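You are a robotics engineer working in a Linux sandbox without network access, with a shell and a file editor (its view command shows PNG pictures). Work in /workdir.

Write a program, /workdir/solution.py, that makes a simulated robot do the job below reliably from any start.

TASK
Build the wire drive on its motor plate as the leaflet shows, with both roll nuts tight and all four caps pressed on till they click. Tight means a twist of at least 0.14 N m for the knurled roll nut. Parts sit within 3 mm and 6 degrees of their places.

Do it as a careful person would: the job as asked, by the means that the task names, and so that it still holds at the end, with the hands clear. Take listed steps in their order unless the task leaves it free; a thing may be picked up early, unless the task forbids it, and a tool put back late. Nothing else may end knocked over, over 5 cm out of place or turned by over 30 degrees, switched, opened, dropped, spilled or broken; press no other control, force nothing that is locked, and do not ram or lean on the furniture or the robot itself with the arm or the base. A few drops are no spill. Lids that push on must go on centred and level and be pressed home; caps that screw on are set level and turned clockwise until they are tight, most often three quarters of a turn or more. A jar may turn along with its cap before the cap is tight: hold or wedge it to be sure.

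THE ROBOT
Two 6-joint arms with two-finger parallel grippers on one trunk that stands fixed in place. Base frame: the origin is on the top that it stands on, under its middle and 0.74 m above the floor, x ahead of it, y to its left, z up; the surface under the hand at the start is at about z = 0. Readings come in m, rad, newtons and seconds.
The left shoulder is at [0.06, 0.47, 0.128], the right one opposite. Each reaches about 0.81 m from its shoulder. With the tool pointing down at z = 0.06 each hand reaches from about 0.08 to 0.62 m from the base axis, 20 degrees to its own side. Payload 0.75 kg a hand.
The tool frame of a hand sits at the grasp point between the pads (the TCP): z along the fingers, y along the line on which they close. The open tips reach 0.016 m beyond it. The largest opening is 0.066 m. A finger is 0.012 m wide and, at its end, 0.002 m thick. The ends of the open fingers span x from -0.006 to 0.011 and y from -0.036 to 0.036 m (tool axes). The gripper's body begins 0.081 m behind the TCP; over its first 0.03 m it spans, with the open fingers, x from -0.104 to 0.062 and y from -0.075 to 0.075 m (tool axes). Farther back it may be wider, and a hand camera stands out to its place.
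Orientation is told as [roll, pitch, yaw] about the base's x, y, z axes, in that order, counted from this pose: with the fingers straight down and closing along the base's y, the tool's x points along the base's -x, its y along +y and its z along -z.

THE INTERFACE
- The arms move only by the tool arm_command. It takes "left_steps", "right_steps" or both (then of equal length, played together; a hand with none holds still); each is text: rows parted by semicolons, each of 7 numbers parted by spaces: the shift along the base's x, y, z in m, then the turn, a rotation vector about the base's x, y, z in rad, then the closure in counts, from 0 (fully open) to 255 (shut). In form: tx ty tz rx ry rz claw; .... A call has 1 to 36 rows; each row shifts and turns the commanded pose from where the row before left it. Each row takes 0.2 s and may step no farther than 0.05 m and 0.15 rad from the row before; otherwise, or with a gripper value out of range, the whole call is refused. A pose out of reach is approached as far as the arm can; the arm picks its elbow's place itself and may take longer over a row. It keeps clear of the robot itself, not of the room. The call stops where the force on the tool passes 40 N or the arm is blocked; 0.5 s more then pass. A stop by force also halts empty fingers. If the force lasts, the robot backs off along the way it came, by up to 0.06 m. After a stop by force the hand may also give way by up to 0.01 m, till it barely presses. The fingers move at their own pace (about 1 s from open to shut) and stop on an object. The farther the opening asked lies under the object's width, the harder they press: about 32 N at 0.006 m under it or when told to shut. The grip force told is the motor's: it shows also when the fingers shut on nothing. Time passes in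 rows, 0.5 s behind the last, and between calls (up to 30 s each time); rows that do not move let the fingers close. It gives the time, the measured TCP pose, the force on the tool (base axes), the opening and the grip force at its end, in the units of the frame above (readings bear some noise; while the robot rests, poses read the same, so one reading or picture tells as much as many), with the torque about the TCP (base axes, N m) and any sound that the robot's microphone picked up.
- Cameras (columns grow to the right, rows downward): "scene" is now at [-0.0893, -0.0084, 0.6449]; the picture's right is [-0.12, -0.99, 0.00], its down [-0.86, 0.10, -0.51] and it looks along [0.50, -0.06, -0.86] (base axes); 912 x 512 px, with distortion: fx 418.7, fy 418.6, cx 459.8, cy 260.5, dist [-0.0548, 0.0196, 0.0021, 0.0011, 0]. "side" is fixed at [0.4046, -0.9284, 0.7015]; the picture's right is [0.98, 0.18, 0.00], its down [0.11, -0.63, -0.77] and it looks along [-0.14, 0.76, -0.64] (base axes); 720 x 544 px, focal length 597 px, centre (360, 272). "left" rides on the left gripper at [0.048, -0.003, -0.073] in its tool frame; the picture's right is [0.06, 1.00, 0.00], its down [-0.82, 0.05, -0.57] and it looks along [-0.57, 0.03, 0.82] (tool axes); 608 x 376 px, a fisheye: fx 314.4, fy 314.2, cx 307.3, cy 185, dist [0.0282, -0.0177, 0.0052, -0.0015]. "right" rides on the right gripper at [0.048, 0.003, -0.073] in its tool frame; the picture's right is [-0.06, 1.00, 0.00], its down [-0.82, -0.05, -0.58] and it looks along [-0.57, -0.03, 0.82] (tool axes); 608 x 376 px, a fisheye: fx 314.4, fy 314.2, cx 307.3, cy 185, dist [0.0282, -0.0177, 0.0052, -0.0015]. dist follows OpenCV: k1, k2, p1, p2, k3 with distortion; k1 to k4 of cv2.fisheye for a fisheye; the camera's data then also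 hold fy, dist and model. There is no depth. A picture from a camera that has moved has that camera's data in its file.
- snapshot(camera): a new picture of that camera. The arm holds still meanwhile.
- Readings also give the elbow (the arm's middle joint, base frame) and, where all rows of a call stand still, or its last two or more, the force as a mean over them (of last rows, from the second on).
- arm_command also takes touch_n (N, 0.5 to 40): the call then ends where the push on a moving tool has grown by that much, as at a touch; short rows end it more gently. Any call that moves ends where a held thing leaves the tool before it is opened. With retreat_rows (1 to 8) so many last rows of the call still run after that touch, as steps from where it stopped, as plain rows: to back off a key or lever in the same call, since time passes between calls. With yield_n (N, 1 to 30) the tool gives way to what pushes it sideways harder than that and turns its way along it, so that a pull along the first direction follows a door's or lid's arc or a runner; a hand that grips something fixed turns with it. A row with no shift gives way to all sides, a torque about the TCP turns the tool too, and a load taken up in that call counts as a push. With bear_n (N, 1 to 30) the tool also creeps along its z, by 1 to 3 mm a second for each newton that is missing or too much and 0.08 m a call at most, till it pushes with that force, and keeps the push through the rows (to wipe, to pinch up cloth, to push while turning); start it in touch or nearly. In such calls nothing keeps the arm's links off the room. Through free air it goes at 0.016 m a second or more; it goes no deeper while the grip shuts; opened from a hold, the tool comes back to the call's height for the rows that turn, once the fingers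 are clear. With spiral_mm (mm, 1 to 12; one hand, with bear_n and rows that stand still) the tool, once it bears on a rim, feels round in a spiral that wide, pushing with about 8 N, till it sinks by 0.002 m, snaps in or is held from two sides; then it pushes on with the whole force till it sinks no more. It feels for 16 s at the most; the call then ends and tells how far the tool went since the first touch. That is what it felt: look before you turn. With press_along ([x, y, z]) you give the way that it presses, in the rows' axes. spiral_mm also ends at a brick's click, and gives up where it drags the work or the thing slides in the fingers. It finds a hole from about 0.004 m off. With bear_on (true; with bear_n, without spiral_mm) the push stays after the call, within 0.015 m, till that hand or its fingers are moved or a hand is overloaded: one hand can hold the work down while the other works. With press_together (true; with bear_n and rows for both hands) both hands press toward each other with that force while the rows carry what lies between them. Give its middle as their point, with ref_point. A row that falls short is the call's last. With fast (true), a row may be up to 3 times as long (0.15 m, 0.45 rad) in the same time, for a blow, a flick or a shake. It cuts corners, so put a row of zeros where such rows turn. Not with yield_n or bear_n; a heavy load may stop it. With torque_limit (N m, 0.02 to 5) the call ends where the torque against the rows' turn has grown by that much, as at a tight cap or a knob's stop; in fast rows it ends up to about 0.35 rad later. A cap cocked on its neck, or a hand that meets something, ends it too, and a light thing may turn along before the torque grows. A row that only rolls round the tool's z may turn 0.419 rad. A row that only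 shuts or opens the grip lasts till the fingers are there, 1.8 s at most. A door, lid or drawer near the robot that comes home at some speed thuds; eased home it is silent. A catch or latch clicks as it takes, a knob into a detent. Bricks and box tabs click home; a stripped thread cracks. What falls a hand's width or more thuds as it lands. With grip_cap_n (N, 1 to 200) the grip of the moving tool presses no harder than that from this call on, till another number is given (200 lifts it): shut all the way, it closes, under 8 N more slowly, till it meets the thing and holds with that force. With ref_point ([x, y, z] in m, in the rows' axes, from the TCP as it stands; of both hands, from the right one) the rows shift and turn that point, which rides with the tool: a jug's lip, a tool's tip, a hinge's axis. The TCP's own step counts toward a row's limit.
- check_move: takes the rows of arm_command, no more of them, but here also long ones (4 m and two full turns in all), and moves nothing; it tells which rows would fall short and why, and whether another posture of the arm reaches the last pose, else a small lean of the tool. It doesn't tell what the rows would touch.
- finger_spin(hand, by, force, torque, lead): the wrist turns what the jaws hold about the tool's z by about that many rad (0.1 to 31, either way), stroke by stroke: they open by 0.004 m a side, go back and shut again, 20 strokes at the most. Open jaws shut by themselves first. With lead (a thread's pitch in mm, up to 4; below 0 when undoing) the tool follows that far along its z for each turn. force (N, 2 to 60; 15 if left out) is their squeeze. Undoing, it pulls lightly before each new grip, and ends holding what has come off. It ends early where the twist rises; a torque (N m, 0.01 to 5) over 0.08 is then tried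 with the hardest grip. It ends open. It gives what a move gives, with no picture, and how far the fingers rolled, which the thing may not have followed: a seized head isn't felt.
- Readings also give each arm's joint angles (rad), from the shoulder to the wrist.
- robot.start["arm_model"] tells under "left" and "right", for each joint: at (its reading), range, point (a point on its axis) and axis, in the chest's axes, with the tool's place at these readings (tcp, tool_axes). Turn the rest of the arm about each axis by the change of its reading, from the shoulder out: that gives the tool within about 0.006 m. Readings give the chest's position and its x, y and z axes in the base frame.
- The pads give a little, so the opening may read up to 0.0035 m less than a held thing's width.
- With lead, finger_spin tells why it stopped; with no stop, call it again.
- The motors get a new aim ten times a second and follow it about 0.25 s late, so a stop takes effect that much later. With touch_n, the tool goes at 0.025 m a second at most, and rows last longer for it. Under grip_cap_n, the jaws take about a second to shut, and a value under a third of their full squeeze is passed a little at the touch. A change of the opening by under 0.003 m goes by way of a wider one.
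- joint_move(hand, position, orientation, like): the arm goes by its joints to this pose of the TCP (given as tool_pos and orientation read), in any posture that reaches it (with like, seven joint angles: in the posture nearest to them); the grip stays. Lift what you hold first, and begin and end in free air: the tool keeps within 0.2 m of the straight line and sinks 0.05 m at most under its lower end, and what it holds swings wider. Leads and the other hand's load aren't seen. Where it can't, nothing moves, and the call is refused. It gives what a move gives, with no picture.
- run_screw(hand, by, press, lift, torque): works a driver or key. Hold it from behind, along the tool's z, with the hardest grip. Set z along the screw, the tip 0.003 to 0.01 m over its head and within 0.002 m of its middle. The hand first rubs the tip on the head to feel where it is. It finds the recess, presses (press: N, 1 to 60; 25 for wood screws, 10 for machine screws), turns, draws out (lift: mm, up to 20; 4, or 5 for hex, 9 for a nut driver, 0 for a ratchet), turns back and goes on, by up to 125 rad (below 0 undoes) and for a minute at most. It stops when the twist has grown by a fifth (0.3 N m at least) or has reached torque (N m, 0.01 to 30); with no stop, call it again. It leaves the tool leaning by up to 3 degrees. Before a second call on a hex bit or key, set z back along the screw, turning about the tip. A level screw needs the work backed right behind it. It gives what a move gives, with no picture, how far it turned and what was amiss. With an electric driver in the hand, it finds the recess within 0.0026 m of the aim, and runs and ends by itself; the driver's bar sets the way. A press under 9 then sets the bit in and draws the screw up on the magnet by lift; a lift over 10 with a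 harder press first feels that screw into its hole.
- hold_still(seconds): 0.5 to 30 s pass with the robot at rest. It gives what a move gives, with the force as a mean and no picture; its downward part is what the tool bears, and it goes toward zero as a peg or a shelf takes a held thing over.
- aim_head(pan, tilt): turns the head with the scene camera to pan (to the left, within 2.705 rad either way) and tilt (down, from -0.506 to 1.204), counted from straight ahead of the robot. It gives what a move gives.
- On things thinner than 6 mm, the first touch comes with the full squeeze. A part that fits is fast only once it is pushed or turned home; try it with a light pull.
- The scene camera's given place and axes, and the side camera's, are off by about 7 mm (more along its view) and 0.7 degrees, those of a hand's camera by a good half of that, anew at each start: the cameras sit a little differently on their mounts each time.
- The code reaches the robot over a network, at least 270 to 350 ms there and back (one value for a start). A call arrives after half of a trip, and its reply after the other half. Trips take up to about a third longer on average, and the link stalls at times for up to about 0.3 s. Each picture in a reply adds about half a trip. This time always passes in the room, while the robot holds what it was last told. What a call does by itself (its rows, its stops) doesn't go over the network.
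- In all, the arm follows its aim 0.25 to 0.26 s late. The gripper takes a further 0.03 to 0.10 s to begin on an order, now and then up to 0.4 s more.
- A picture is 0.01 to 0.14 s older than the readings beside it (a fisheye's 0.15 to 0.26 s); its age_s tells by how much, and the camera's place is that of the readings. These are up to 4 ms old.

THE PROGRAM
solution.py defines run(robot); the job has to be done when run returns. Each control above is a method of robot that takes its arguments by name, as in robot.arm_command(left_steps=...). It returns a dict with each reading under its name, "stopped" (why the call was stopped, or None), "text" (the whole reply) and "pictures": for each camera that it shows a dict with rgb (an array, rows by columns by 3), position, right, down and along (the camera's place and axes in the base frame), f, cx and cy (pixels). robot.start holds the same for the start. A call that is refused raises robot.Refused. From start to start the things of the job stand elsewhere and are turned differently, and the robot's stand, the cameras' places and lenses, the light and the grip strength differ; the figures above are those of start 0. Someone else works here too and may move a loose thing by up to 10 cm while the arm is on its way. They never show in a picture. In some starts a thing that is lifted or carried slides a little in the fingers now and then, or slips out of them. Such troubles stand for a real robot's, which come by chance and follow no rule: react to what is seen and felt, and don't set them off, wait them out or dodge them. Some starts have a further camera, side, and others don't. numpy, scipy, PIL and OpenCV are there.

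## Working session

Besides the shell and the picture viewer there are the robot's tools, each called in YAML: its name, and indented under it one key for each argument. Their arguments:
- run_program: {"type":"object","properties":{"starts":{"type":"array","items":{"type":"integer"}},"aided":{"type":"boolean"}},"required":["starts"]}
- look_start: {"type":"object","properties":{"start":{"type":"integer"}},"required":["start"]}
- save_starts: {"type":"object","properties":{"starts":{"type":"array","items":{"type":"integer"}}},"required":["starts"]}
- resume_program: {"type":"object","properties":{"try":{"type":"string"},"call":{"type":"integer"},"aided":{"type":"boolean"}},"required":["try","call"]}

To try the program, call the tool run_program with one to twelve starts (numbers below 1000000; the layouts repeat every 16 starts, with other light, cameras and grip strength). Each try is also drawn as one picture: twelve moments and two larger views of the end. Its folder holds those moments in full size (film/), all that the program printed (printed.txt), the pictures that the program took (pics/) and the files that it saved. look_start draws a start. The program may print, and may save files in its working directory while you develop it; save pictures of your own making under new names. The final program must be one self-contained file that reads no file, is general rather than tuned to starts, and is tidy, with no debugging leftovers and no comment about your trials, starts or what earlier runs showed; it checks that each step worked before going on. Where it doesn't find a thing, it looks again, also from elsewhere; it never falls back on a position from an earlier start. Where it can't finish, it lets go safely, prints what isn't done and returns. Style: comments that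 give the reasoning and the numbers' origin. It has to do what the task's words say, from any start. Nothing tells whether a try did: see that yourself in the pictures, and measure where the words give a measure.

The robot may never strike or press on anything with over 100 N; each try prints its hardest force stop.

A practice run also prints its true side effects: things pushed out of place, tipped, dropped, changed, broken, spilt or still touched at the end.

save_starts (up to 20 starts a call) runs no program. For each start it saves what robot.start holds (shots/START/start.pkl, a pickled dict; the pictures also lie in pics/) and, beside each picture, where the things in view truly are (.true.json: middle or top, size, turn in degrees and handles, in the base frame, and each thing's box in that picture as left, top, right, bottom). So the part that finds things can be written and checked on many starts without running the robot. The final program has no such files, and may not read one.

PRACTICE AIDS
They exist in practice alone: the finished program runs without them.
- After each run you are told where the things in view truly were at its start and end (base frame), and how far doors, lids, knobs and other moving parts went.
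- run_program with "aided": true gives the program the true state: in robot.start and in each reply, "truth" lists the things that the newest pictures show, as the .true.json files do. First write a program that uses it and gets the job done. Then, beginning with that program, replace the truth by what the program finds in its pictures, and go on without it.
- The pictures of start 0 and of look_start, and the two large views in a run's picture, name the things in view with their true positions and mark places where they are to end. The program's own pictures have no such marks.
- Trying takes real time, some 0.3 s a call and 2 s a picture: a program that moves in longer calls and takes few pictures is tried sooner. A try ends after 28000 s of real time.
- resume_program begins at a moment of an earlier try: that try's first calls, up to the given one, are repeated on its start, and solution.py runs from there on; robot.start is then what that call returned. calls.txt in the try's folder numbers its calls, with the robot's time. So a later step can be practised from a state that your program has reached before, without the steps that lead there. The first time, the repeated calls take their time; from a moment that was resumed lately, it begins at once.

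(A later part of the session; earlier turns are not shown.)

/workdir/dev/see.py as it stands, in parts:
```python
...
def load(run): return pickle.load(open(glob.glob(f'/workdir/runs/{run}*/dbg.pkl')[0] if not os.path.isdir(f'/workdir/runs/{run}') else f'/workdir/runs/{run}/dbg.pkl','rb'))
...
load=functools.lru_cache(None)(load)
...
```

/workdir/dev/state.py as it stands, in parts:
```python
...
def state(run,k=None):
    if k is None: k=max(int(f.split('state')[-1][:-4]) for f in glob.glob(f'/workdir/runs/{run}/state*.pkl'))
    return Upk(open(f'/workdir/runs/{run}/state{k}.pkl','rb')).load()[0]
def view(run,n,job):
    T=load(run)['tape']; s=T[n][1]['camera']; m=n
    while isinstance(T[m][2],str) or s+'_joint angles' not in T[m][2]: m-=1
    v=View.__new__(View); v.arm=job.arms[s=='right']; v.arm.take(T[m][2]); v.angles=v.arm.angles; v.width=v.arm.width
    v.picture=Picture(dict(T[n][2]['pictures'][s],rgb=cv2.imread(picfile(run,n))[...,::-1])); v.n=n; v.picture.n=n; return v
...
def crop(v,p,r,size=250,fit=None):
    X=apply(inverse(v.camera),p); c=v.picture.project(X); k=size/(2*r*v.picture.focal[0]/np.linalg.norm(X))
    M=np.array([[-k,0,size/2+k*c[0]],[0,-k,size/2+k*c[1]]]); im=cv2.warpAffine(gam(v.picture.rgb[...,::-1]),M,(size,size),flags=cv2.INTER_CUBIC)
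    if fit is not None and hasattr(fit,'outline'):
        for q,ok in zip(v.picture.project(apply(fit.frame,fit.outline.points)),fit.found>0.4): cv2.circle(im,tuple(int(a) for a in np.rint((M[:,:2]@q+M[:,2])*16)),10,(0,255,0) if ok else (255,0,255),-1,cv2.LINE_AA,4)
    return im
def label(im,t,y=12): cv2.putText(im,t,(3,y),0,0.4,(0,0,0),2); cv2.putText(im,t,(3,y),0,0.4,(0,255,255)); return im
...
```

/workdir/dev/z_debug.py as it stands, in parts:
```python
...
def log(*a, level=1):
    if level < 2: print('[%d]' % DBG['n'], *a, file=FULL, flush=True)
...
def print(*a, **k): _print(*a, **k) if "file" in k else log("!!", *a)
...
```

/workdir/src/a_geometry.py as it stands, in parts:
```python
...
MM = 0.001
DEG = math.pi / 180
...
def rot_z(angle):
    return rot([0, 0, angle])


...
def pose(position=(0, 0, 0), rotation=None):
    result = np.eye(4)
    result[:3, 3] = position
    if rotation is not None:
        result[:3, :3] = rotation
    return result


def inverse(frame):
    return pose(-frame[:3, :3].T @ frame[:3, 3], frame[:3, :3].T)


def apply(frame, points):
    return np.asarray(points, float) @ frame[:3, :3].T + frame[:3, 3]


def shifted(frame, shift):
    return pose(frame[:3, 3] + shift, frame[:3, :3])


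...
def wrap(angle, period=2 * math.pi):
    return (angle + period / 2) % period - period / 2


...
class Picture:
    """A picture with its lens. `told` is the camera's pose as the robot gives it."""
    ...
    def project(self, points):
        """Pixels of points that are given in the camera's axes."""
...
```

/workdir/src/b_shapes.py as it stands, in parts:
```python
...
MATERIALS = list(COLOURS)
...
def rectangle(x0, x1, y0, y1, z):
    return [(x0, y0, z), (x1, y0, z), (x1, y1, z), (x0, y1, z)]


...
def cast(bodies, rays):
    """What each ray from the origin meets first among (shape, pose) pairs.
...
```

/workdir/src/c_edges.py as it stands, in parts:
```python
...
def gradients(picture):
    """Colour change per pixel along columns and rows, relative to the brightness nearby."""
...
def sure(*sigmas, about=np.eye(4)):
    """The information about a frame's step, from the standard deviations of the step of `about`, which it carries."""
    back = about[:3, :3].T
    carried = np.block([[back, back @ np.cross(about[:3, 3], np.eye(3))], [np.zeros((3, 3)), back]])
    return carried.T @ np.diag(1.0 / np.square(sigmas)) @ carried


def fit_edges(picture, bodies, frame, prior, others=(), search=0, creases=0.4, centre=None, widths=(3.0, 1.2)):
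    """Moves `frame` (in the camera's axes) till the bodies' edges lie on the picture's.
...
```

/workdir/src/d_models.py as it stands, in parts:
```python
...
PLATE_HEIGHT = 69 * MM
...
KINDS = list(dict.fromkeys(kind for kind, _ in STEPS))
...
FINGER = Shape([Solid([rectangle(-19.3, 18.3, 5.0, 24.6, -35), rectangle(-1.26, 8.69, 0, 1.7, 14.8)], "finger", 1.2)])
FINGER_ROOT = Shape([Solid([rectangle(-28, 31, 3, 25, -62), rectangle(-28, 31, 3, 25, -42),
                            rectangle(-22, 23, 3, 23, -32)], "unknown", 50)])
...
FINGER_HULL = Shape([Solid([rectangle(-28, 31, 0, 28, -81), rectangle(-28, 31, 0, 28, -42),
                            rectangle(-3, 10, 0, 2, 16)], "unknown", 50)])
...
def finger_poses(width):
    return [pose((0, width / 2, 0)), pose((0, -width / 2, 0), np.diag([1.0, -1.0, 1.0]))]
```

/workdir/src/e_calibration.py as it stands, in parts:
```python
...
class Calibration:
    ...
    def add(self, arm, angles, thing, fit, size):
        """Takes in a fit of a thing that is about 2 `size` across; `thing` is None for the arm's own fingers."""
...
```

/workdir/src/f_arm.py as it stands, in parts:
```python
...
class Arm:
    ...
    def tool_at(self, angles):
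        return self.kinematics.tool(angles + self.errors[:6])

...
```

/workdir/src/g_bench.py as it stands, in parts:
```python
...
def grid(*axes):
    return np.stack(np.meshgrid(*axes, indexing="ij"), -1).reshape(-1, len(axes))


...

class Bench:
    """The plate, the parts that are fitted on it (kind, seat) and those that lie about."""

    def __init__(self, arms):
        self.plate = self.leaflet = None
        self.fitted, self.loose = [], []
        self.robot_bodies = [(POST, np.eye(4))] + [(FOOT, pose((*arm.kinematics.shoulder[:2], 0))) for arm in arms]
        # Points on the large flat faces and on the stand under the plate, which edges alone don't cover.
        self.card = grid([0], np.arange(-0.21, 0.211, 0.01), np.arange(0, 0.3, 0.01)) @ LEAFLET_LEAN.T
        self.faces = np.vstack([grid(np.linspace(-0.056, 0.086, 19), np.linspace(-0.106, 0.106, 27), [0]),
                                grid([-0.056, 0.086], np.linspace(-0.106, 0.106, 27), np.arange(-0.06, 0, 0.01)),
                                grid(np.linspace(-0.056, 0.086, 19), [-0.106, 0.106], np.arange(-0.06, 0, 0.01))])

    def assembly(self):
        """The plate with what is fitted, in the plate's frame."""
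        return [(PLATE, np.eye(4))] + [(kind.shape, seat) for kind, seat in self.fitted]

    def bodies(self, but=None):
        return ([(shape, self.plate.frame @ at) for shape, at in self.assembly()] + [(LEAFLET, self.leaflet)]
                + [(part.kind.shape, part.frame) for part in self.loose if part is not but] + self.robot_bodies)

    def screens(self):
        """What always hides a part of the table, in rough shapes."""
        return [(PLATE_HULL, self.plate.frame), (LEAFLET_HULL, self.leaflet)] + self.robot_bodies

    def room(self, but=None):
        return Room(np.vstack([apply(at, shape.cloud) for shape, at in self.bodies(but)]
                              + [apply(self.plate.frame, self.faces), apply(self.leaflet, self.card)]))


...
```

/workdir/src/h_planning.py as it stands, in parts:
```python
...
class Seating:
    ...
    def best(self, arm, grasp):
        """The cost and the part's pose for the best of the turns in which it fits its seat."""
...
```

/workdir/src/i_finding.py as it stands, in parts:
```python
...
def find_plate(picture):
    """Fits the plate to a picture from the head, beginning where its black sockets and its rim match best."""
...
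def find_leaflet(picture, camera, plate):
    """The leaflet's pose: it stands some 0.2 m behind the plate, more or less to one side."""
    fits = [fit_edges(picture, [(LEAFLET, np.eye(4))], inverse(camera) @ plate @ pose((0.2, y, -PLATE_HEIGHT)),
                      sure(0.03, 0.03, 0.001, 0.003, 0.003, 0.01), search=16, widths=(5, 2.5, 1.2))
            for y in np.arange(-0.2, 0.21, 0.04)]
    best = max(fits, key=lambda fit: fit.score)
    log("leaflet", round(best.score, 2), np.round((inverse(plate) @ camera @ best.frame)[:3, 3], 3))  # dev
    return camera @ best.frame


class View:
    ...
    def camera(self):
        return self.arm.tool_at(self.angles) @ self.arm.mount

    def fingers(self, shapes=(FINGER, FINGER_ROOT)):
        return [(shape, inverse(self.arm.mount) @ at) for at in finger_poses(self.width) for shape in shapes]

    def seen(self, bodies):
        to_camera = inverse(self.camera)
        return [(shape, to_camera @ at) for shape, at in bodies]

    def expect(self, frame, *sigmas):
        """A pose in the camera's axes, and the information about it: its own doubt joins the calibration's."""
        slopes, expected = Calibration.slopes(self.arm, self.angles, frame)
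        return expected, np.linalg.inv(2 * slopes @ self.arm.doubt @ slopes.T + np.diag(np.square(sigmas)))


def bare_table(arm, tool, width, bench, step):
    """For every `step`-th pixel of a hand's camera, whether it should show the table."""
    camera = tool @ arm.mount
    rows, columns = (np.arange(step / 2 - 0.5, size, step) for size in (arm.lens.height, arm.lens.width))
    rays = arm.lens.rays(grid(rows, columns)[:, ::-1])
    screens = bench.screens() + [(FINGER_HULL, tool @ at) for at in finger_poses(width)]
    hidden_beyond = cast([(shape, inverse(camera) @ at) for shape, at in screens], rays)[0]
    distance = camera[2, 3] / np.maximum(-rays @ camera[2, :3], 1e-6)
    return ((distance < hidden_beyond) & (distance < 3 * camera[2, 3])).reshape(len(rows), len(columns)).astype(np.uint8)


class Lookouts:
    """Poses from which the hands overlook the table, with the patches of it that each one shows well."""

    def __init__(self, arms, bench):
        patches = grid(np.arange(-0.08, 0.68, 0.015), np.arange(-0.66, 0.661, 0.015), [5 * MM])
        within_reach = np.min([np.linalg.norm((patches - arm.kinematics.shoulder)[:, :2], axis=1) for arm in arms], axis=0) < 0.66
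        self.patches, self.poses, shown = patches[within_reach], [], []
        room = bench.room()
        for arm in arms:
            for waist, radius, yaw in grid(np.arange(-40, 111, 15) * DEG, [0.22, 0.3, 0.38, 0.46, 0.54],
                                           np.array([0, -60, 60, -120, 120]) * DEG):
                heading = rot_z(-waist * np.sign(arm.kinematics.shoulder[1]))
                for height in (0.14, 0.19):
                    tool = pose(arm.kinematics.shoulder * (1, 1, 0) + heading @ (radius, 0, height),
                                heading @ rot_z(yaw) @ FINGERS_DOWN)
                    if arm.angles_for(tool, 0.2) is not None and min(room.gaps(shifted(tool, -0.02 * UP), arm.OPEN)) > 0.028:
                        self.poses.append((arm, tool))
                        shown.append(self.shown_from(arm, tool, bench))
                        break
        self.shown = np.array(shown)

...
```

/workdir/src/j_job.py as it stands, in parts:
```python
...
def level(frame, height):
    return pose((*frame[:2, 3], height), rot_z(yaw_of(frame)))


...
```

```bash
cd /workdir; cat dev/data.py dev/plot.py dev/carries.py; for s in 1 3 4 5; do grep "survey" runs/011_start$s/full.txt | head -40 | sed 's/\[\([0-9]*\)\] survey \(.\)[a-z]* \([0-9]*\).*/\1\2:\3/' | tr '\n' ' '; echo; done
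```

```text
import sys, pickle, glob, json, os
sys.path.insert(0,'/workdir/src'); sys.path.insert(0,'/workdir/dev')
import numpy as np, cv2
np.set_printoptions(precision=3,suppress=True,linewidth=200)
def pics(run):
    L=[l for l in pickle.load(open(f'/workdir/runs/{run}/log.pkl','rb')) if l['kind']=='pic']
    fs=sorted([f for f in glob.glob(f'/workdir/runs/{run}/pics/*.png') if not os.path.basename(f).startswith('000_')],key=lambda f:int(os.path.basename(f).split('_')[0]))
    assert len(fs)==len(L),(len(fs),len(L))
    for l,f in zip(L,fs): l['file']=f
    return L
def rgb(l): return cv2.imread(l['file'])[...,::-1].copy()
def picdata(l): return dict(l['data'],rgb=rgb(l))
def gam(i): return np.clip(255*(i/255.)**0.75*1.1,0,255).astype('uint8')
import cv2, numpy as np
COL=[(200,0,0),(0,140,0),(0,0,220),(0,140,220),(160,0,160),(140,140,0),(90,90,90)]
def panel(series, w=600, h=260, title='', xs=None, line=True):
    im=np.full((h,w,3),255,np.uint8)
    series=[np.asarray(s,float) for s in series]
    if xs is None: xs=[np.arange(len(s)) for s in series]
    lo=min(np.nanmin(s) for s in series); hi=max(np.nanmax(s) for s in series)+1e-9
    x0=min(np.min(x) for x in xs); x1=max(np.max(x) for x in xs)+1e-9
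    Y=lambda v:h-20-(v-lo)/(hi-lo)*(h-40); X=lambda v:50+(v-x0)/(x1-x0)*(w-60)
    def ticks(a,b):
        st=10**np.floor(np.log10((b-a)/4)); st*= 5 if (b-a)/st>20 else 2 if (b-a)/st>8 else 1
        return np.arange(np.ceil(a/st)*st,b,st)
    for v in ticks(lo,hi):
        cv2.line(im,(50,int(Y(v))),(w,int(Y(v))),(225,225,225)); cv2.putText(im,'%.3g'%round(v,6),(2,int(Y(v))+4),0,0.38,(0,0,0))
    for v in ticks(x0,x1):
        cv2.line(im,(int(X(v)),20),(int(X(v)),h-20),(225,225,225)); cv2.putText(im,'%.3g'%round(v,6),(int(X(v))-8,h-5),0,0.38,(0,0,0))
    for k,(s,x) in enumerate(zip(series,xs)):
        p=np.c_[X(np.asarray(x)),Y(s)]; p=p[np.isfinite(p).all(1)].astype(np.int32)
        if line: cv2.polylines(im,[p],False,COL[k%7],1,cv2.LINE_AA)
        for q in p: cv2.circle(im,tuple(map(int,q)),2,COL[k%7],-1)
    cv2.putText(im,title,(55,13),0,0.45,(0,0,0)); return im
def grid(ims, n, path=None):
    h=max(i.shape[0] for i in ims); w=max(i.shape[1] for i in ims)
    ims=[cv2.copyMakeBorder(i,0,h-i.shape[0],0,w-i.shape[1],cv2.BORDER_CONSTANT) for i in ims]
    ims=list(ims)+[np.zeros_like(ims[0])]*(-len(ims)%n)
    g=np.vstack([np.hstack(ims[i:i+n]) for i in range(0,len(ims),n)])
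    if path: cv2.imwrite(path,g)
    return g
from state import *
import re
def carries(run):
    """(kind, thing, n_close, n_grip, [n_held...])"""
    j=state(run); txt=open(f'/workdir/runs/{run}/full.txt').read()
    for blk in re.split(r'\n(?=\[\d+\] ##)',txt)[1:]:
        name=re.match(r'\[\d+\] ## ([a-z ]+) ',blk).group(1); kind=[k for k in KINDS if k.name==name][0]
        g=re.search(r'\[(\d+)\] +gripped',blk); held=[int(x) for x in re.findall(r'\[(\d+)\] +see held',blk)]
        if not g or not held: continue
        n=int(re.findall(r'\[(\d+)\] +see '+name,blk)[1]); v=view(run,n,j)
        th=[t for a,q,t,_,_ in j.calibration.sightings if t is not None and t.kind is kind and np.abs(q-v.angles).max()<1e-6]
        if th: yield j,kind,th[0],n,int(g.group(1))+1,held
55r:247 58r:227 61r:209 64r:177 67r:187 70r:164 73r:138 76r:122 79r:120 82r:98 85r:80 90l:255 93l:172 96l:159 99l:153 103l:109 106l:53 110l:63 113l:49 116l:52 119l:41 122l:31 125l:26 128r:65 131r:46 134r:35 137r:24 140r:20 143r:14 147r:17 150r:15 153r:10 156r:13 159r:7 162r:6 167l:15 170l:14 173l:9 176l:7 545r:242 
55r:257 58r:259 61r:216 64r:217 67r:184 70r:155 73r:101 76r:102 79r:84 84l:228 87l:192 90l:127 93l:165 96l:132 99l:119 102l:93 105l:41 108l:41 111l:33 114l:30 117l:32 122r:76 125r:44 128r:40 131r:37 134r:27 137r:21 141r:21 144r:17 147r:14 150r:10 154r:6 157l:16 160l:12 163l:10 166l:6 522r:259 525r:257 528r:216 531r:217 
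55r:243 58r:253 61r:218 64r:237 67r:136 71r:156 74r:113 77r:89 80r:76 83r:80 88l:253 91l:185 94l:186 97l:160 100l:127 103l:115 106l:83 109l:73 112l:52 115l:47 118l:49 121l:32 124l:32 127l:26 132r:70 135r:49 138r:21 141r:23 145r:22 148r:19 151r:17 154r:6 157r:6 160r:6 165l:13 168l:9 172l:11 663r:243 666r:253 669r:218 
55r:244 58r:257 61r:175 64r:179 67r:148 70r:128 73r:93 76l:248 79l:187 82l:172 85l:155 88l:117 91l:121 94l:81 96l:77 100l:61 103l:54 106l:32 109l:35 112l:28 115l:30 120r:75 122r:56 126r:41 129r:35 132r:29 135r:22 138r:16 141r:12 144r:10 147r:6 150l:19 153l:8 620r:240 623r:244 626r:211 629r:169 632r:148 636r:136 639r:81 
```

View /workdir/start0/pics/000_scene.png

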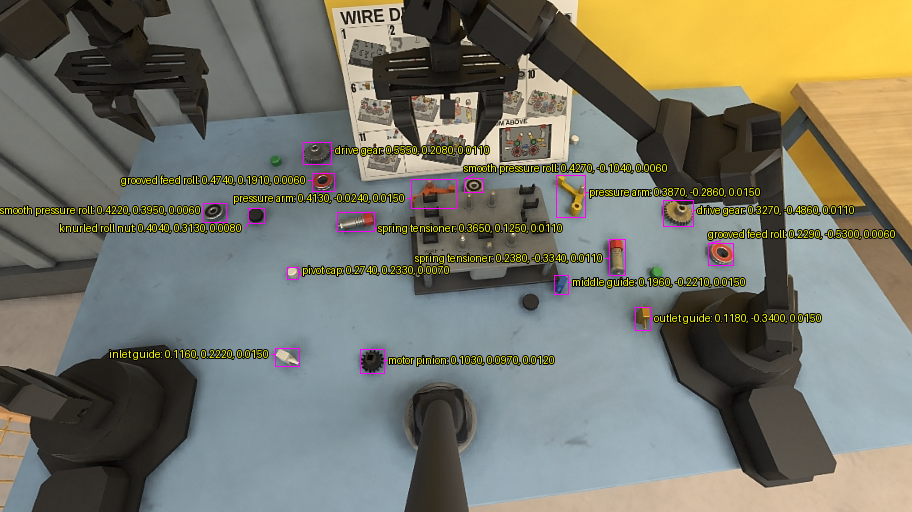

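```bash
cd /workdir/dev; python3 see.py 011_start1 55 58 61 90 93 96 011_start3 55 61 84 87 011_start4 58 61 91 94 011_start5 58 61 64 79 82 85 full cols=4 k=0.75
```

```text
(no output)
```

View /workdir/tmp/a.png

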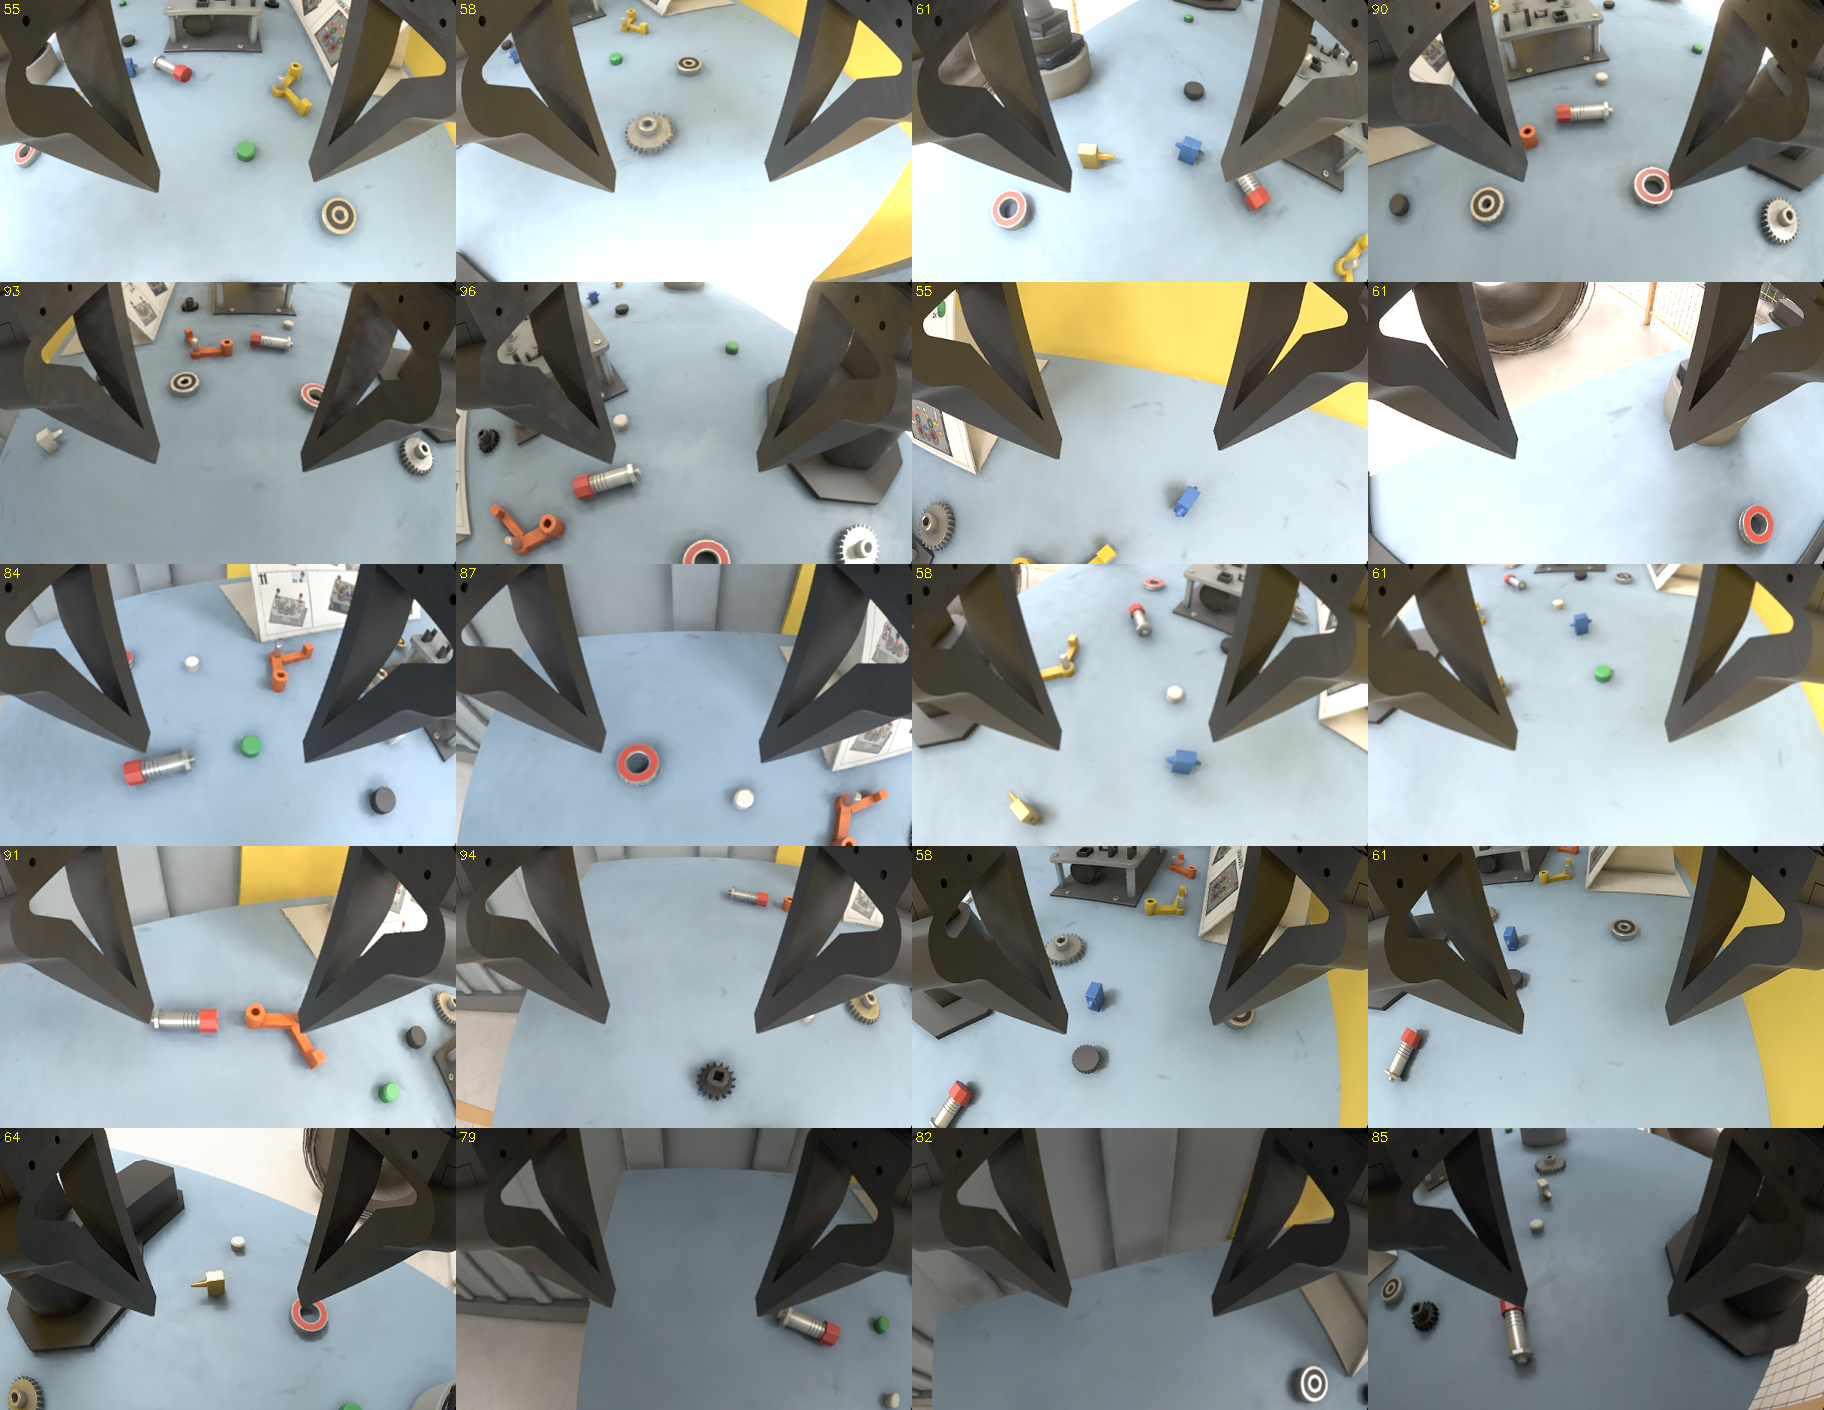

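```bash
cd /workdir/dev; cat > t_table.py <<'E'
from state import *
ims=[]
for s in range(16):
    st=pickle.load(open(f'/workdir/shots/{s}/start.pkl','rb')); P=Picture(st['pictures']['scene'])
    tr=json.load(open(glob.glob(f'/workdir/shots/{s}/pics/*scene.true.json')[0])); tr=tr['things'] if isinstance(tr,dict) else tr
    if s==0: print([ (t['name'],t.get('top'),t.get('size')) for t in tr if 'centre' not in t or 'plate' in t['name']])
    f=find_plate(P); pl=level(P.told@f.frame,PLATE_HEIGHT); cam=pl@inverse(f.frame)
    if f.score<0.45: cam=P.told
    xs,ys=np.arange(0.6,-0.5,-0.004),np.arange(0.85,-0.85,-0.004)
    px=P.project(apply(inverse(cam)@pl,grid(xs,ys,[-PLATE_HEIGHT]))).reshape(len(xs),len(ys),2).astype('f4')
    im=cv2.remap(P.rgb[...,::-1],px,None,cv2.INTER_LINEAR)
    cv2.rectangle(im,(int(.15/.004),int(.18/.004)),(int(1.55/.004),int(.99/.004)),(0,0,255))
    ims.append(label(im,'%d %.2f %s'%(s,f.score,np.round(pl[:2,3],2))))
plot.grid(ims,4,'/workdir/tmp/a.png')
E
python3 t_table.py
```

```text
[]
```

View /workdir/tmp/a.png

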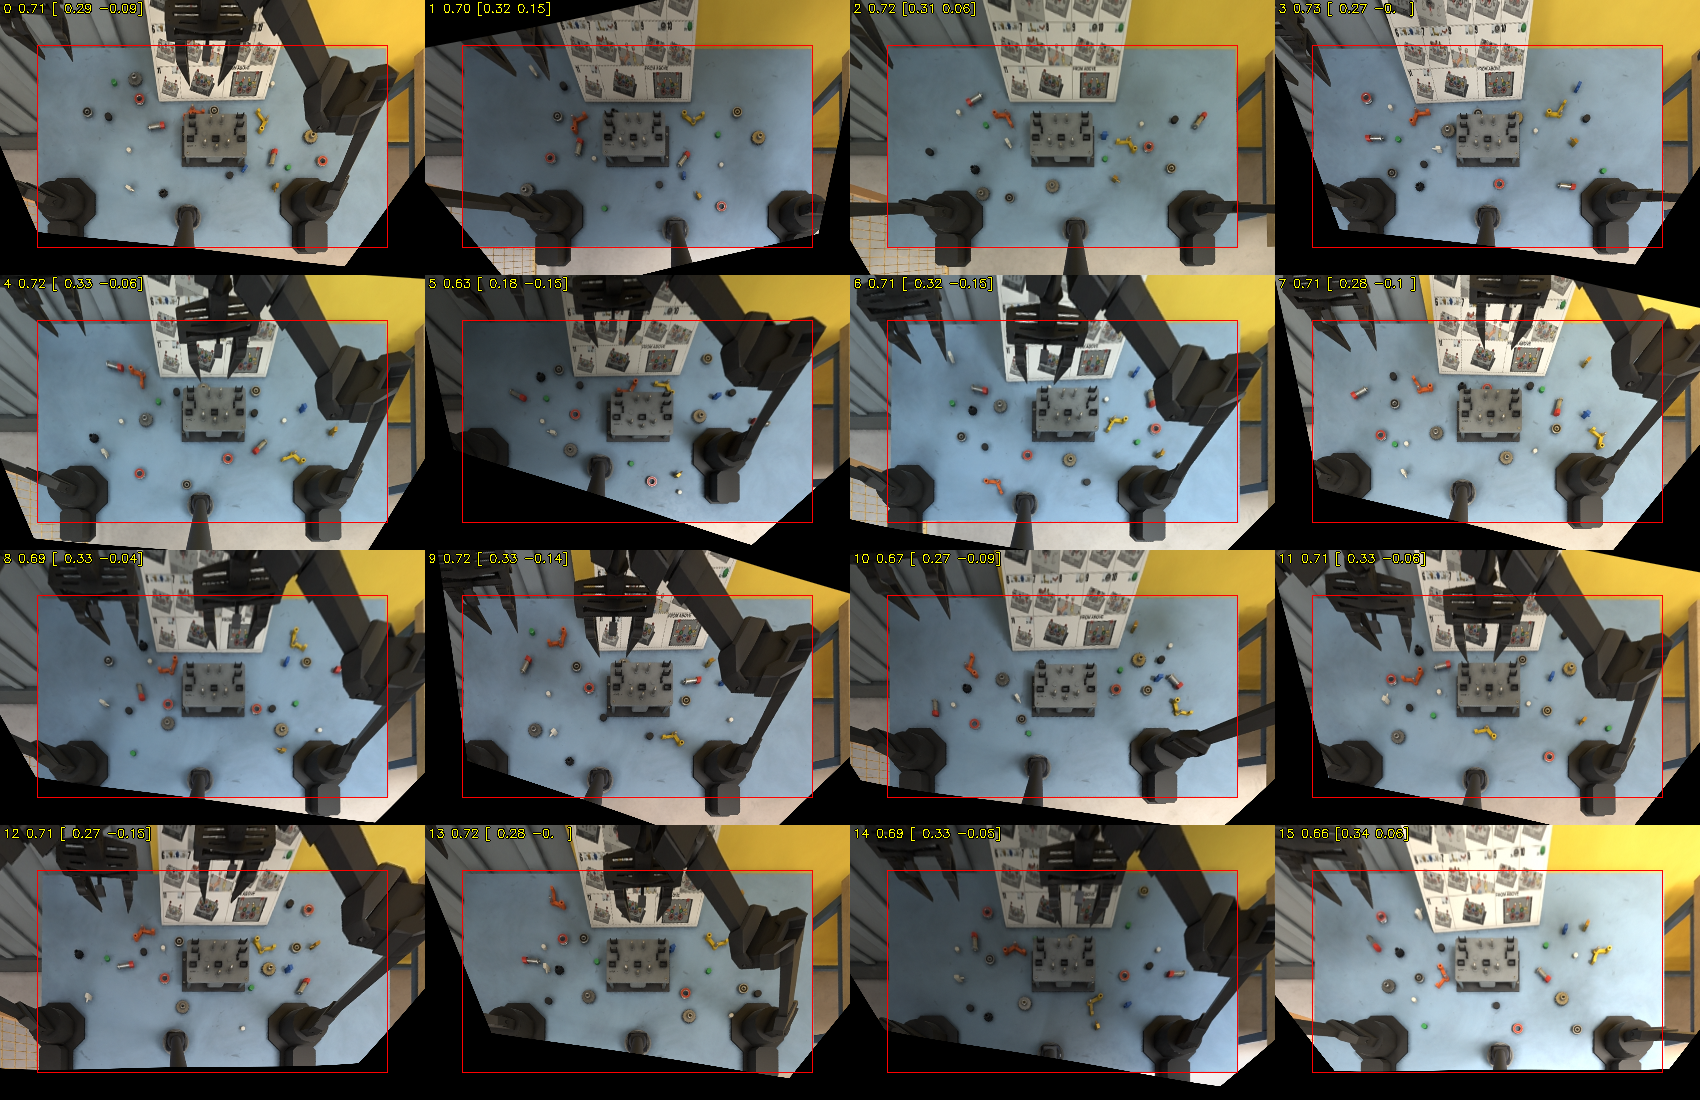

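```bash
cd /workdir
cd dev; cat > t_seg.py <<'E'
from state import *
import re,time
def survey_ns(run,k=45):
    return [int(x) for x in re.findall(r'\[(\d+)\] survey',open(f'/workdir/runs/{run}/full.txt').read()) if int(x)<200][:k]
def bare(v,bench,step=4):
    arm=v.arm; camera=v.camera
    rows, columns = (np.arange(step / 2 - 0.5, size, step) for size in (arm.lens.height, arm.lens.width))
    rays = arm.lens.rays(grid(rows, columns)[:, ::-1])
    hidden=cast(v.seen(bench.screens())+v.fingers([FINGER_HULL]),rays)[0]
    distance = camera[2, 3] / np.maximum(-rays @ camera[2, :3], 1e-6)
    p=apply(inverse(bench.plate.frame)@camera,rays*distance[:,None])
    ok=(distance<hidden)&(distance<3*camera[2,3])&(np.abs(p[:,0]-0.02)<0.385)&(np.abs(p[:,1])<0.685)
    return cv2.resize(ok.reshape(len(rows),len(columns)).astype('u1'),None,fx=step,fy=step,interpolation=cv2.INTER_NEAREST)
def ball(r): return cv2.getStructuringElement(cv2.MORPH_ELLIPSE,(2*r+1,2*r+1))
if __name__=='__main__':
  ims=[]
  for run,ns in (('011_start1',(55,58,61,93)),('011_start3',(55,84)),('011_start4',(58,91)),('011_start5',(58,64,85,79))):
    j=state(run,0)
    for n in ns:
        v=view(run,n,j); t=time.time(); b=bare(v,j.bench); t1=time.time()-t
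        g=np.sqrt(sum((s*s).sum(2) for s in gradients(v.picture)))
        q=np.percentile(g[b>0],[25,50,75])
        im=cv2.applyColorMap(np.clip(g*12,0,255).astype('u1'),cv2.COLORMAP_JET); im[b==0]//=3
        ims.append(label(np.ascontiguousarray(im[::-1,::-1]),'%s %d %s %.2fs'%(run,n,q.round(1),t1)))
  plot.grid(ims,3,'/workdir/tmp/a.png')
E
python3 t_seg.py
```

```text
(no output)
```

View /workdir/tmp/a.png

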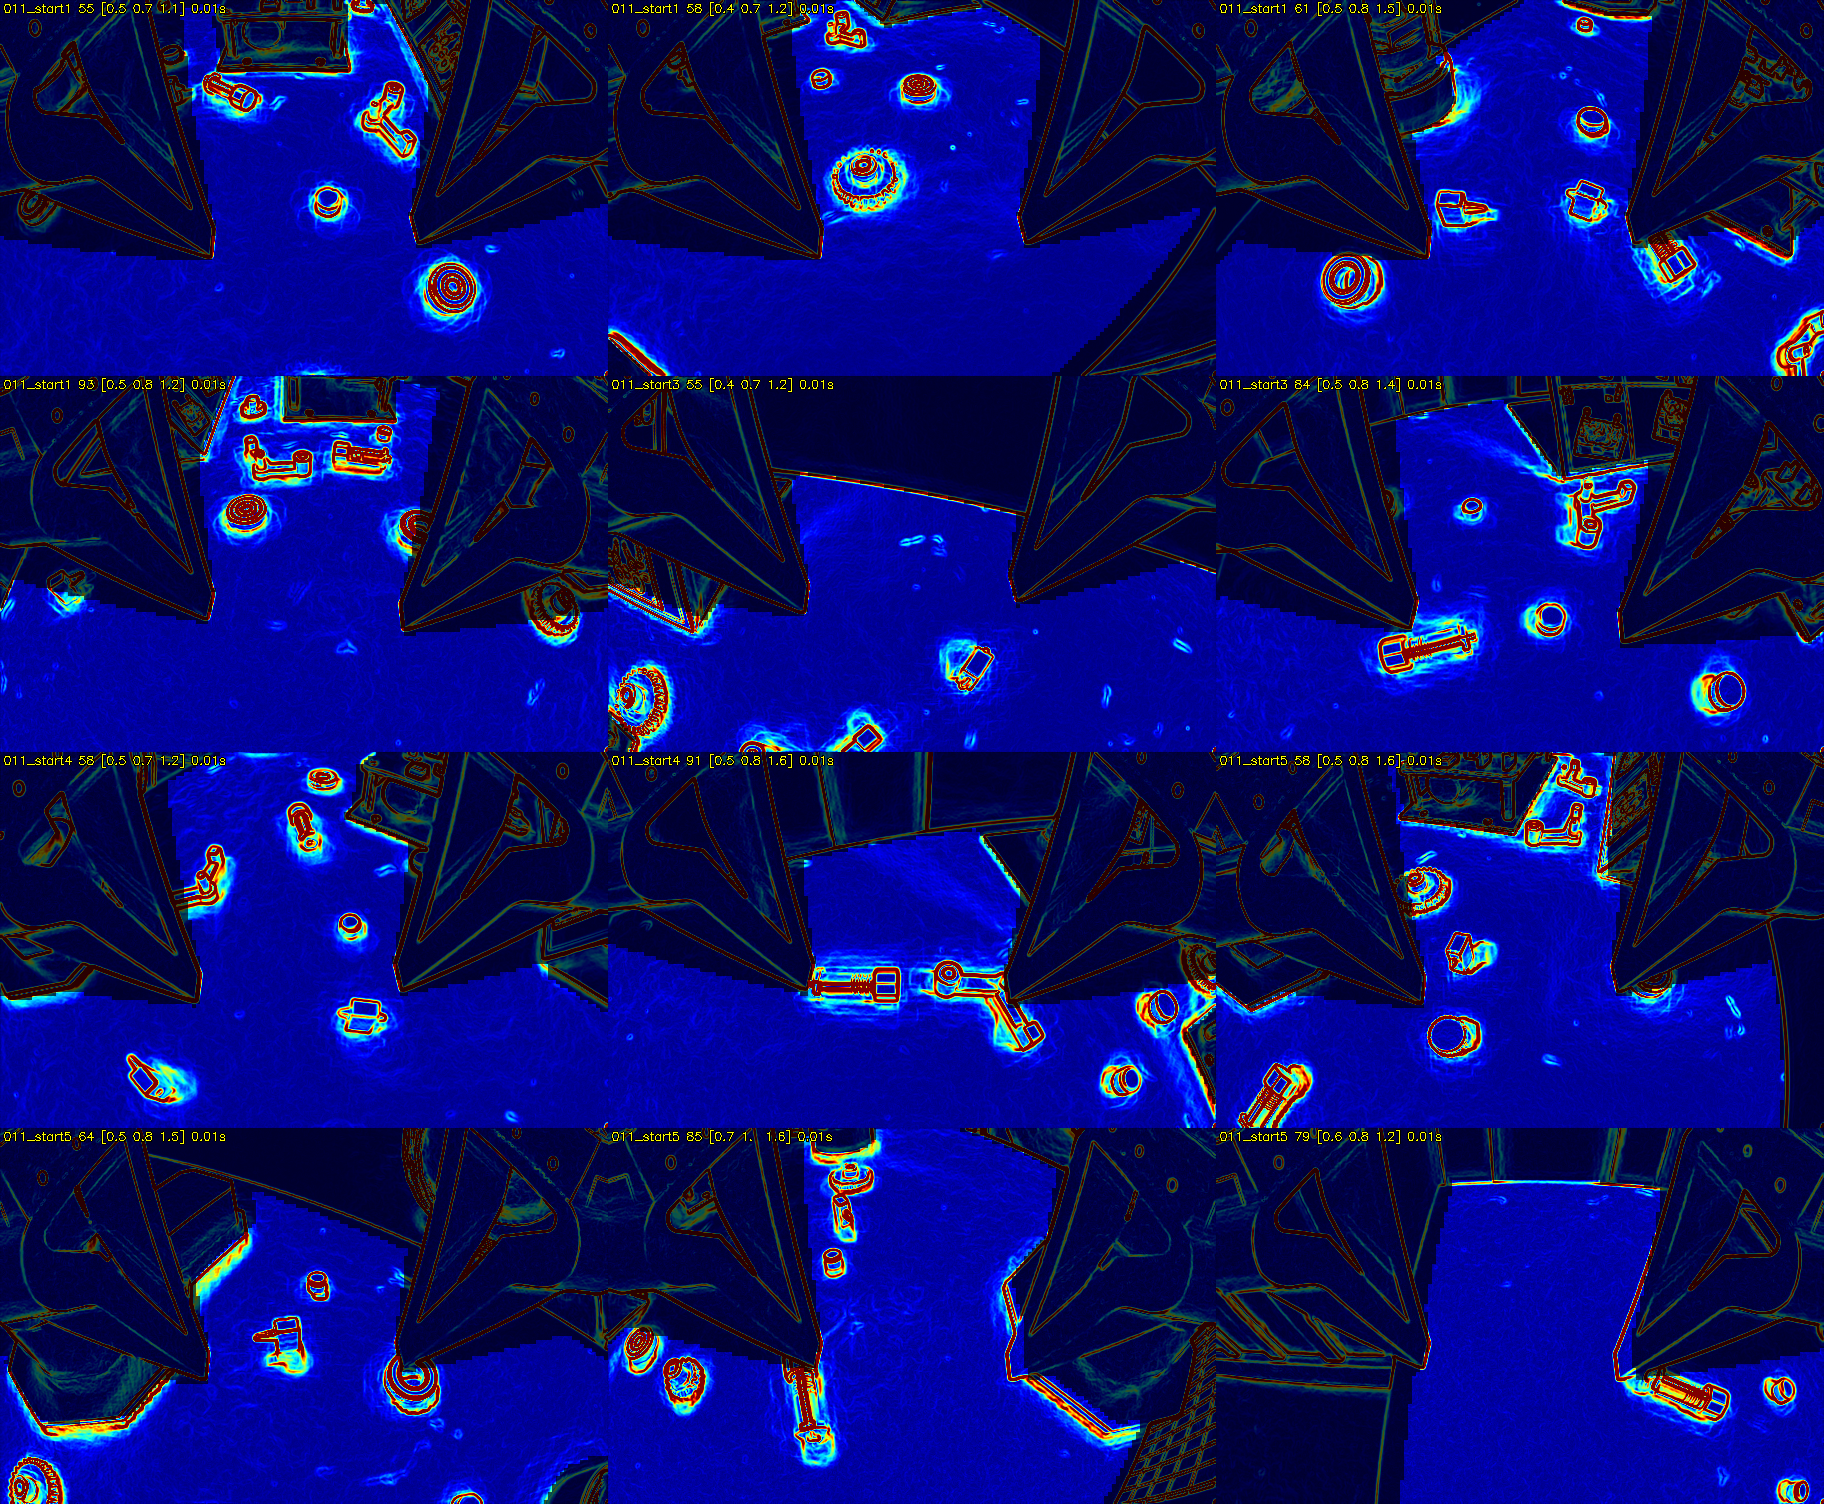

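```bash
cd /workdir; python3 - <<'E'
import re
p='src/g_bench.py'; s=open(p).read()
s=s.replace('''

class Bench:''','''
# The plate is bolted near the middle of a table of 0.8 x 1.4 m, with a wall behind (plate's frame, from head pictures).
TABLE_MIDDLE, TABLE_HALF, WALL = np.array([0.02, 0.0]), np.array([0.4, 0.7]), 0.45


class Bench:''',1)
s=s.replace('''    def assembly(self):''','''    def on_table(self, points, margin):
        return np.all(np.abs(apply(inverse(self.plate.frame), points)[:, :2] - TABLE_MIDDLE) < TABLE_HALF - margin, axis=1)

    def assembly(self):''')
s=s.replace('''                                grid(np.linspace(-0.056, 0.086, 19), [-0.106, 0.106], np.arange(-0.06, 0, 0.01))])''','''                                grid(np.linspace(-0.056, 0.086, 19), [-0.106, 0.106], np.arange(-0.06, 0, 0.01)),
                                grid([WALL], np.arange(-0.8, 0.8, 0.02), np.arange(-0.06, 0.5, 0.02))])''')
s=s.replace("# Points on the large flat faces and on the stand under the plate, which edges alone don't cover.","# Points on what edges alone don't cover: the card, the plate's top, the stand under it and the wall.")
open(p,'w').write(s)
p='src/i_finding.py'; s=open(p).read()
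s=s.replace("sure(0.03, 0.03, 0.001, 0.003, 0.003, 0.01), search=16","sure(0.03, 0.03, 0.001, 0.003, 0.003, 0.04), search=16")
a=s.index('def bare_table'); b=s.index('class Lookouts')
s=s[:a]+'''def bare_table(arm, tool, width, bench, step):
    """For every `step`-th pixel of a hand's camera, whether it should show the table."""
    camera = tool @ arm.mount
    rows, columns = (np.arange(step / 2 - 0.5, size, step) for size in (arm.lens.height, arm.lens.width))
    rays = arm.lens.rays(grid(rows, columns)[:, ::-1])
    screens = bench.screens() + [(shape, tool @ at) for at in finger_poses(width) for shape in (FINGER, FINGER_ROOT)]
    hidden_beyond = cast([(shape, inverse(camera) @ at) for shape, at in screens], rays)[0]
    distance = camera[2, 3] / np.maximum(-rays @ camera[2, :3], 1e-6)
    bare = (distance < np.minimum(hidden_beyond, 3 * camera[2, 3])) & bench.on_table(apply(camera, rays * distance[:, None]), 0.01)
    return bare.reshape(len(rows), len(columns)).astype(np.uint8)


'''+s[b:]
s=s.replace("self.patches, self.poses, shown = patches[within_reach], [], []","self.patches, self.poses, shown = patches[within_reach & bench.on_table(patches, 0.02)], [], []")
s+='''

def ball(radius):
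    return cv2.getStructuringElement(cv2.MORPH_ELLIPSE, (2 * radius + 1, 2 * radius + 1))


def ramp(values, low, high):
    return np.clip((values - low) / (high - low), 0, 1)


class Scan:
    """The blobs that a view shows on the bare table, and what they are."""

    HUES = {"red": (3, 14), "orange": (22, 16), "yellow": (48, 16), "brass": (48, 22), "green": (135, 40)}    # degrees

    def __init__(self, view, bench):
        self.view, self.camera, picture = view, view.camera, view.picture
        self.others = view.fingers() + view.seen(bench.screens())
        coarse = bare_table(view.arm, view.arm.tool_at(view.angles), view.width, bench, 4)
        self.bare = cv2.erode(cv2.resize(coarse, (picture.width, picture.height), interpolation=cv2.INTER_NEAREST), ball(6))

        # Any part has edges of over 12 levels per pixel; scuffs and soft shadows stay under half of that.
        sharp = np.sqrt(sum(np.square(slope).sum(axis=2) for slope in gradients(picture))) > 12
        edges = cv2.morphologyEx(sharp * self.bare, cv2.MORPH_CLOSE, ball(3))
        filled = cv2.drawContours(edges, cv2.findContours(edges, cv2.RETR_EXTERNAL, cv2.CHAIN_APPROX_SIMPLE)[0], -1, 1, -1)
        count, self.labels, self.boxes, middles = cv2.connectedComponentsWithStats(
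            cv2.dilate(cv2.erode(filled, ball(3)), ball(2)))
        rays = picture.rays(np.nan_to_num(middles)) @ self.camera[:3, :3].T
        distances = (8 * MM - self.camera[2, 3]) / rays[:, 2]
        self.places = self.camera[:3, 3] + rays * distances[:, None]
        self.sizes = np.sqrt(self.boxes[:, 4]) * distances / picture.focal[0]
        self.blobs = [blob for blob in range(1, count) if 11 * MM < self.sizes[blob] < 0.1]

        # How well each pixel goes with each material, from 0 to 1.
        image = picture.rgb.astype(np.float32) / 255
        open_table = (self.bare > cv2.dilate(filled, ball(6))).astype(np.float32) + 1e-4
        table = cv2.blur(image * open_table[..., None], (121, 121)) / cv2.blur(open_table, (121, 121))[..., None]
        hue, saturation, _ = cv2.split(cv2.cvtColor(image, cv2.COLOR_RGB2HSV))
        brightness = image.sum(axis=2) / (table.sum(axis=2) + 0.01)
        vivid = ramp(saturation, 0.15, 0.35) * ramp(brightness, 0.2, 0.35)
        self.looks = {name: vivid * ramp(np.abs(wrap(hue - middle, 360)), 1.3 * spread, 0.7 * spread)
                      for name, (middle, spread) in self.HUES.items()}
        bluer = np.log((image[..., 2] + 0.04) / (image[..., 0] + 0.04) * (table[..., 0] + 0.04) / (table[..., 2] + 0.04))
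        self.looks["blue"] = ramp(bluer, 0.12, 0.3)
        plain = 1 - np.max([self.looks[name] for name in ("red", "green", "blue")] + [vivid * ramp(saturation, 0.45, 0.65)], axis=0)
        self.looks.update(black=plain * ramp(brightness, 0.9, 0.6), white=plain * ramp(brightness, 0.4, 0.7),
                          **dict.fromkeys(("steel", "base", "hole"), 0.9 * plain))

    def sketch(self, kind, frame):
        """A small picture of a part's materials (255 for none) and the pixel of its first corner."""
        corners = self.view.picture.project(apply(inverse(self.camera) @ frame, kind.shape.corners))
        origin = np.floor(corners.min(axis=0)).astype(int)
        sketch = np.full(np.ceil(corners.max(axis=0) - origin).astype(int)[::-1] + 1, 255, np.uint8)
        ends = np.cumsum([len(solid.corners) for solid in kind.shape.solids])
        for solid, points in zip(kind.shape.solids, np.split(np.rint(corners - origin).astype(np.int32), ends)):
            cv2.fillConvexPoly(sketch, cv2.convexHull(points), solid.material)
        return sketch, origin

    def likeness(self, blob, kind, frame, reach):
        """How well a part covers a blob with its own colours (1 at best), and its pose after the best shift."""
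        sketch, origin = self.sketch(kind, frame)
        move = np.c_[np.eye(2), reach - origin]
        size = tuple(np.add(sketch.shape[::-1], 2 * reach).tolist())
        inside, bare = (cv2.warpAffine(layer.view(np.uint8), move, size).astype(np.float32)
                        for layer in (self.labels == blob, self.bare))
        scores = sum(cv2.matchTemplate(2 * inside * cv2.warpAffine(self.looks[MATERIALS[material]], move, size) - bare,
                                       (sketch == material).astype(np.float32), cv2.TM_CCORR)
                     for material in np.unique(sketch) if material < 255)
        shift = np.array(np.unravel_index(scores.argmax(), scores.shape)[::-1]) - reach
        middle = apply(frame, kind.shape.centre)
        ray = self.camera[:3, :3] @ self.view.picture.rays(self.view.picture.project(apply(inverse(self.camera), middle)) + shift)
        place = self.camera[:3, 3] + ray * (middle[2] - self.camera[2, 3]) / ray[2]
        return float(scores.max() / max(self.boxes[blob, 4], np.sum(sketch < 255))), shifted(frame, place - middle)

    def identify(self, blob, kinds):
        """(score, kind, pose, fit) of the part that explains a blob best."""
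        guesses = []
        for kind in kinds:
            for yaw in np.arange(0, kind.period or 0.01, min(kind.period / 3, 15 * DEG) or 1):
                frame = pose(self.places[blob] * (1, 1, 0), rot_z(yaw)) @ pose(-kind.shape.centre * (1, 1, 0))
                guesses.append((*self.likeness(blob, kind, frame, 4 + self.boxes[blob, 2:4].max() // 3), kind))
        results = []
        for _, frame, kind in sorted(guesses, key=lambda guess: -guess[0]):
            if sum(result[1] is kind for result in results) < 3 and len(results) < 7:
                expected, prior = self.view.expect(frame, 0.004, 0.004, 0.002, 0.01, 0.01, 0.15 if kind.period else 0.001)
                fit = fit_edges(self.view.picture, [(kind.shape, np.eye(4))], expected, prior, self.others, search=4,
                                widths=(3, 2, 1.2))
                results.append((fit.score * self.likeness(blob, kind, self.camera @ fit.frame, 0)[0], kind,
                                self.camera @ fit.frame, fit))
        self.results = sorted(results, key=lambda result: -result[0])  # dev
        return max(results, key=lambda result: result[0])
'''
open(p,'w').write(s)
E
cd dev; cat > t_id.py <<'E'
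from t_seg import *
from j_job import ball
ims=[]; rows=[]
run=sys.argv[1]; j=state(run,0); j.bench.loose=[]
for n in survey_ns(run)[int(sys.argv[2]):int(sys.argv[3])]:
    v=view(run,n,j); t=time.time(); S=Scan(v,j.bench)
    for b in S.blobs:
        sc,kind,F,fit=S.identify(b,KINDS); nx=[r for r in S.results if r[1] is not kind][0]
        im=crop(v,S.places[b],0.04,128,fit); short=lambda k:''.join(w[:3] for w in k.name.split())
        label(im,'%s %.2f %.2f'%(short(kind)[:6],sc,fit.score)); label(im,'%d %s %.2f'%(n,short(nx[1])[:6],nx[0]),124); ims.append((sc,im))
    rows.append(time.time()-t)
print(len(ims),np.round(rows,1))
plot.grid([i for _,i in sorted(ims,key=lambda x:-x[0])],14,'/workdir/tmp/a.png')
E
python3 t_id.py 011_start5 0 16
```

```text
73 [3.5 3.1 2.4 1.8 2.4 1.9 0.1 0.8 1.3 0.9 2.6 1.1 0.1 3.8 1.5 2.4]
```

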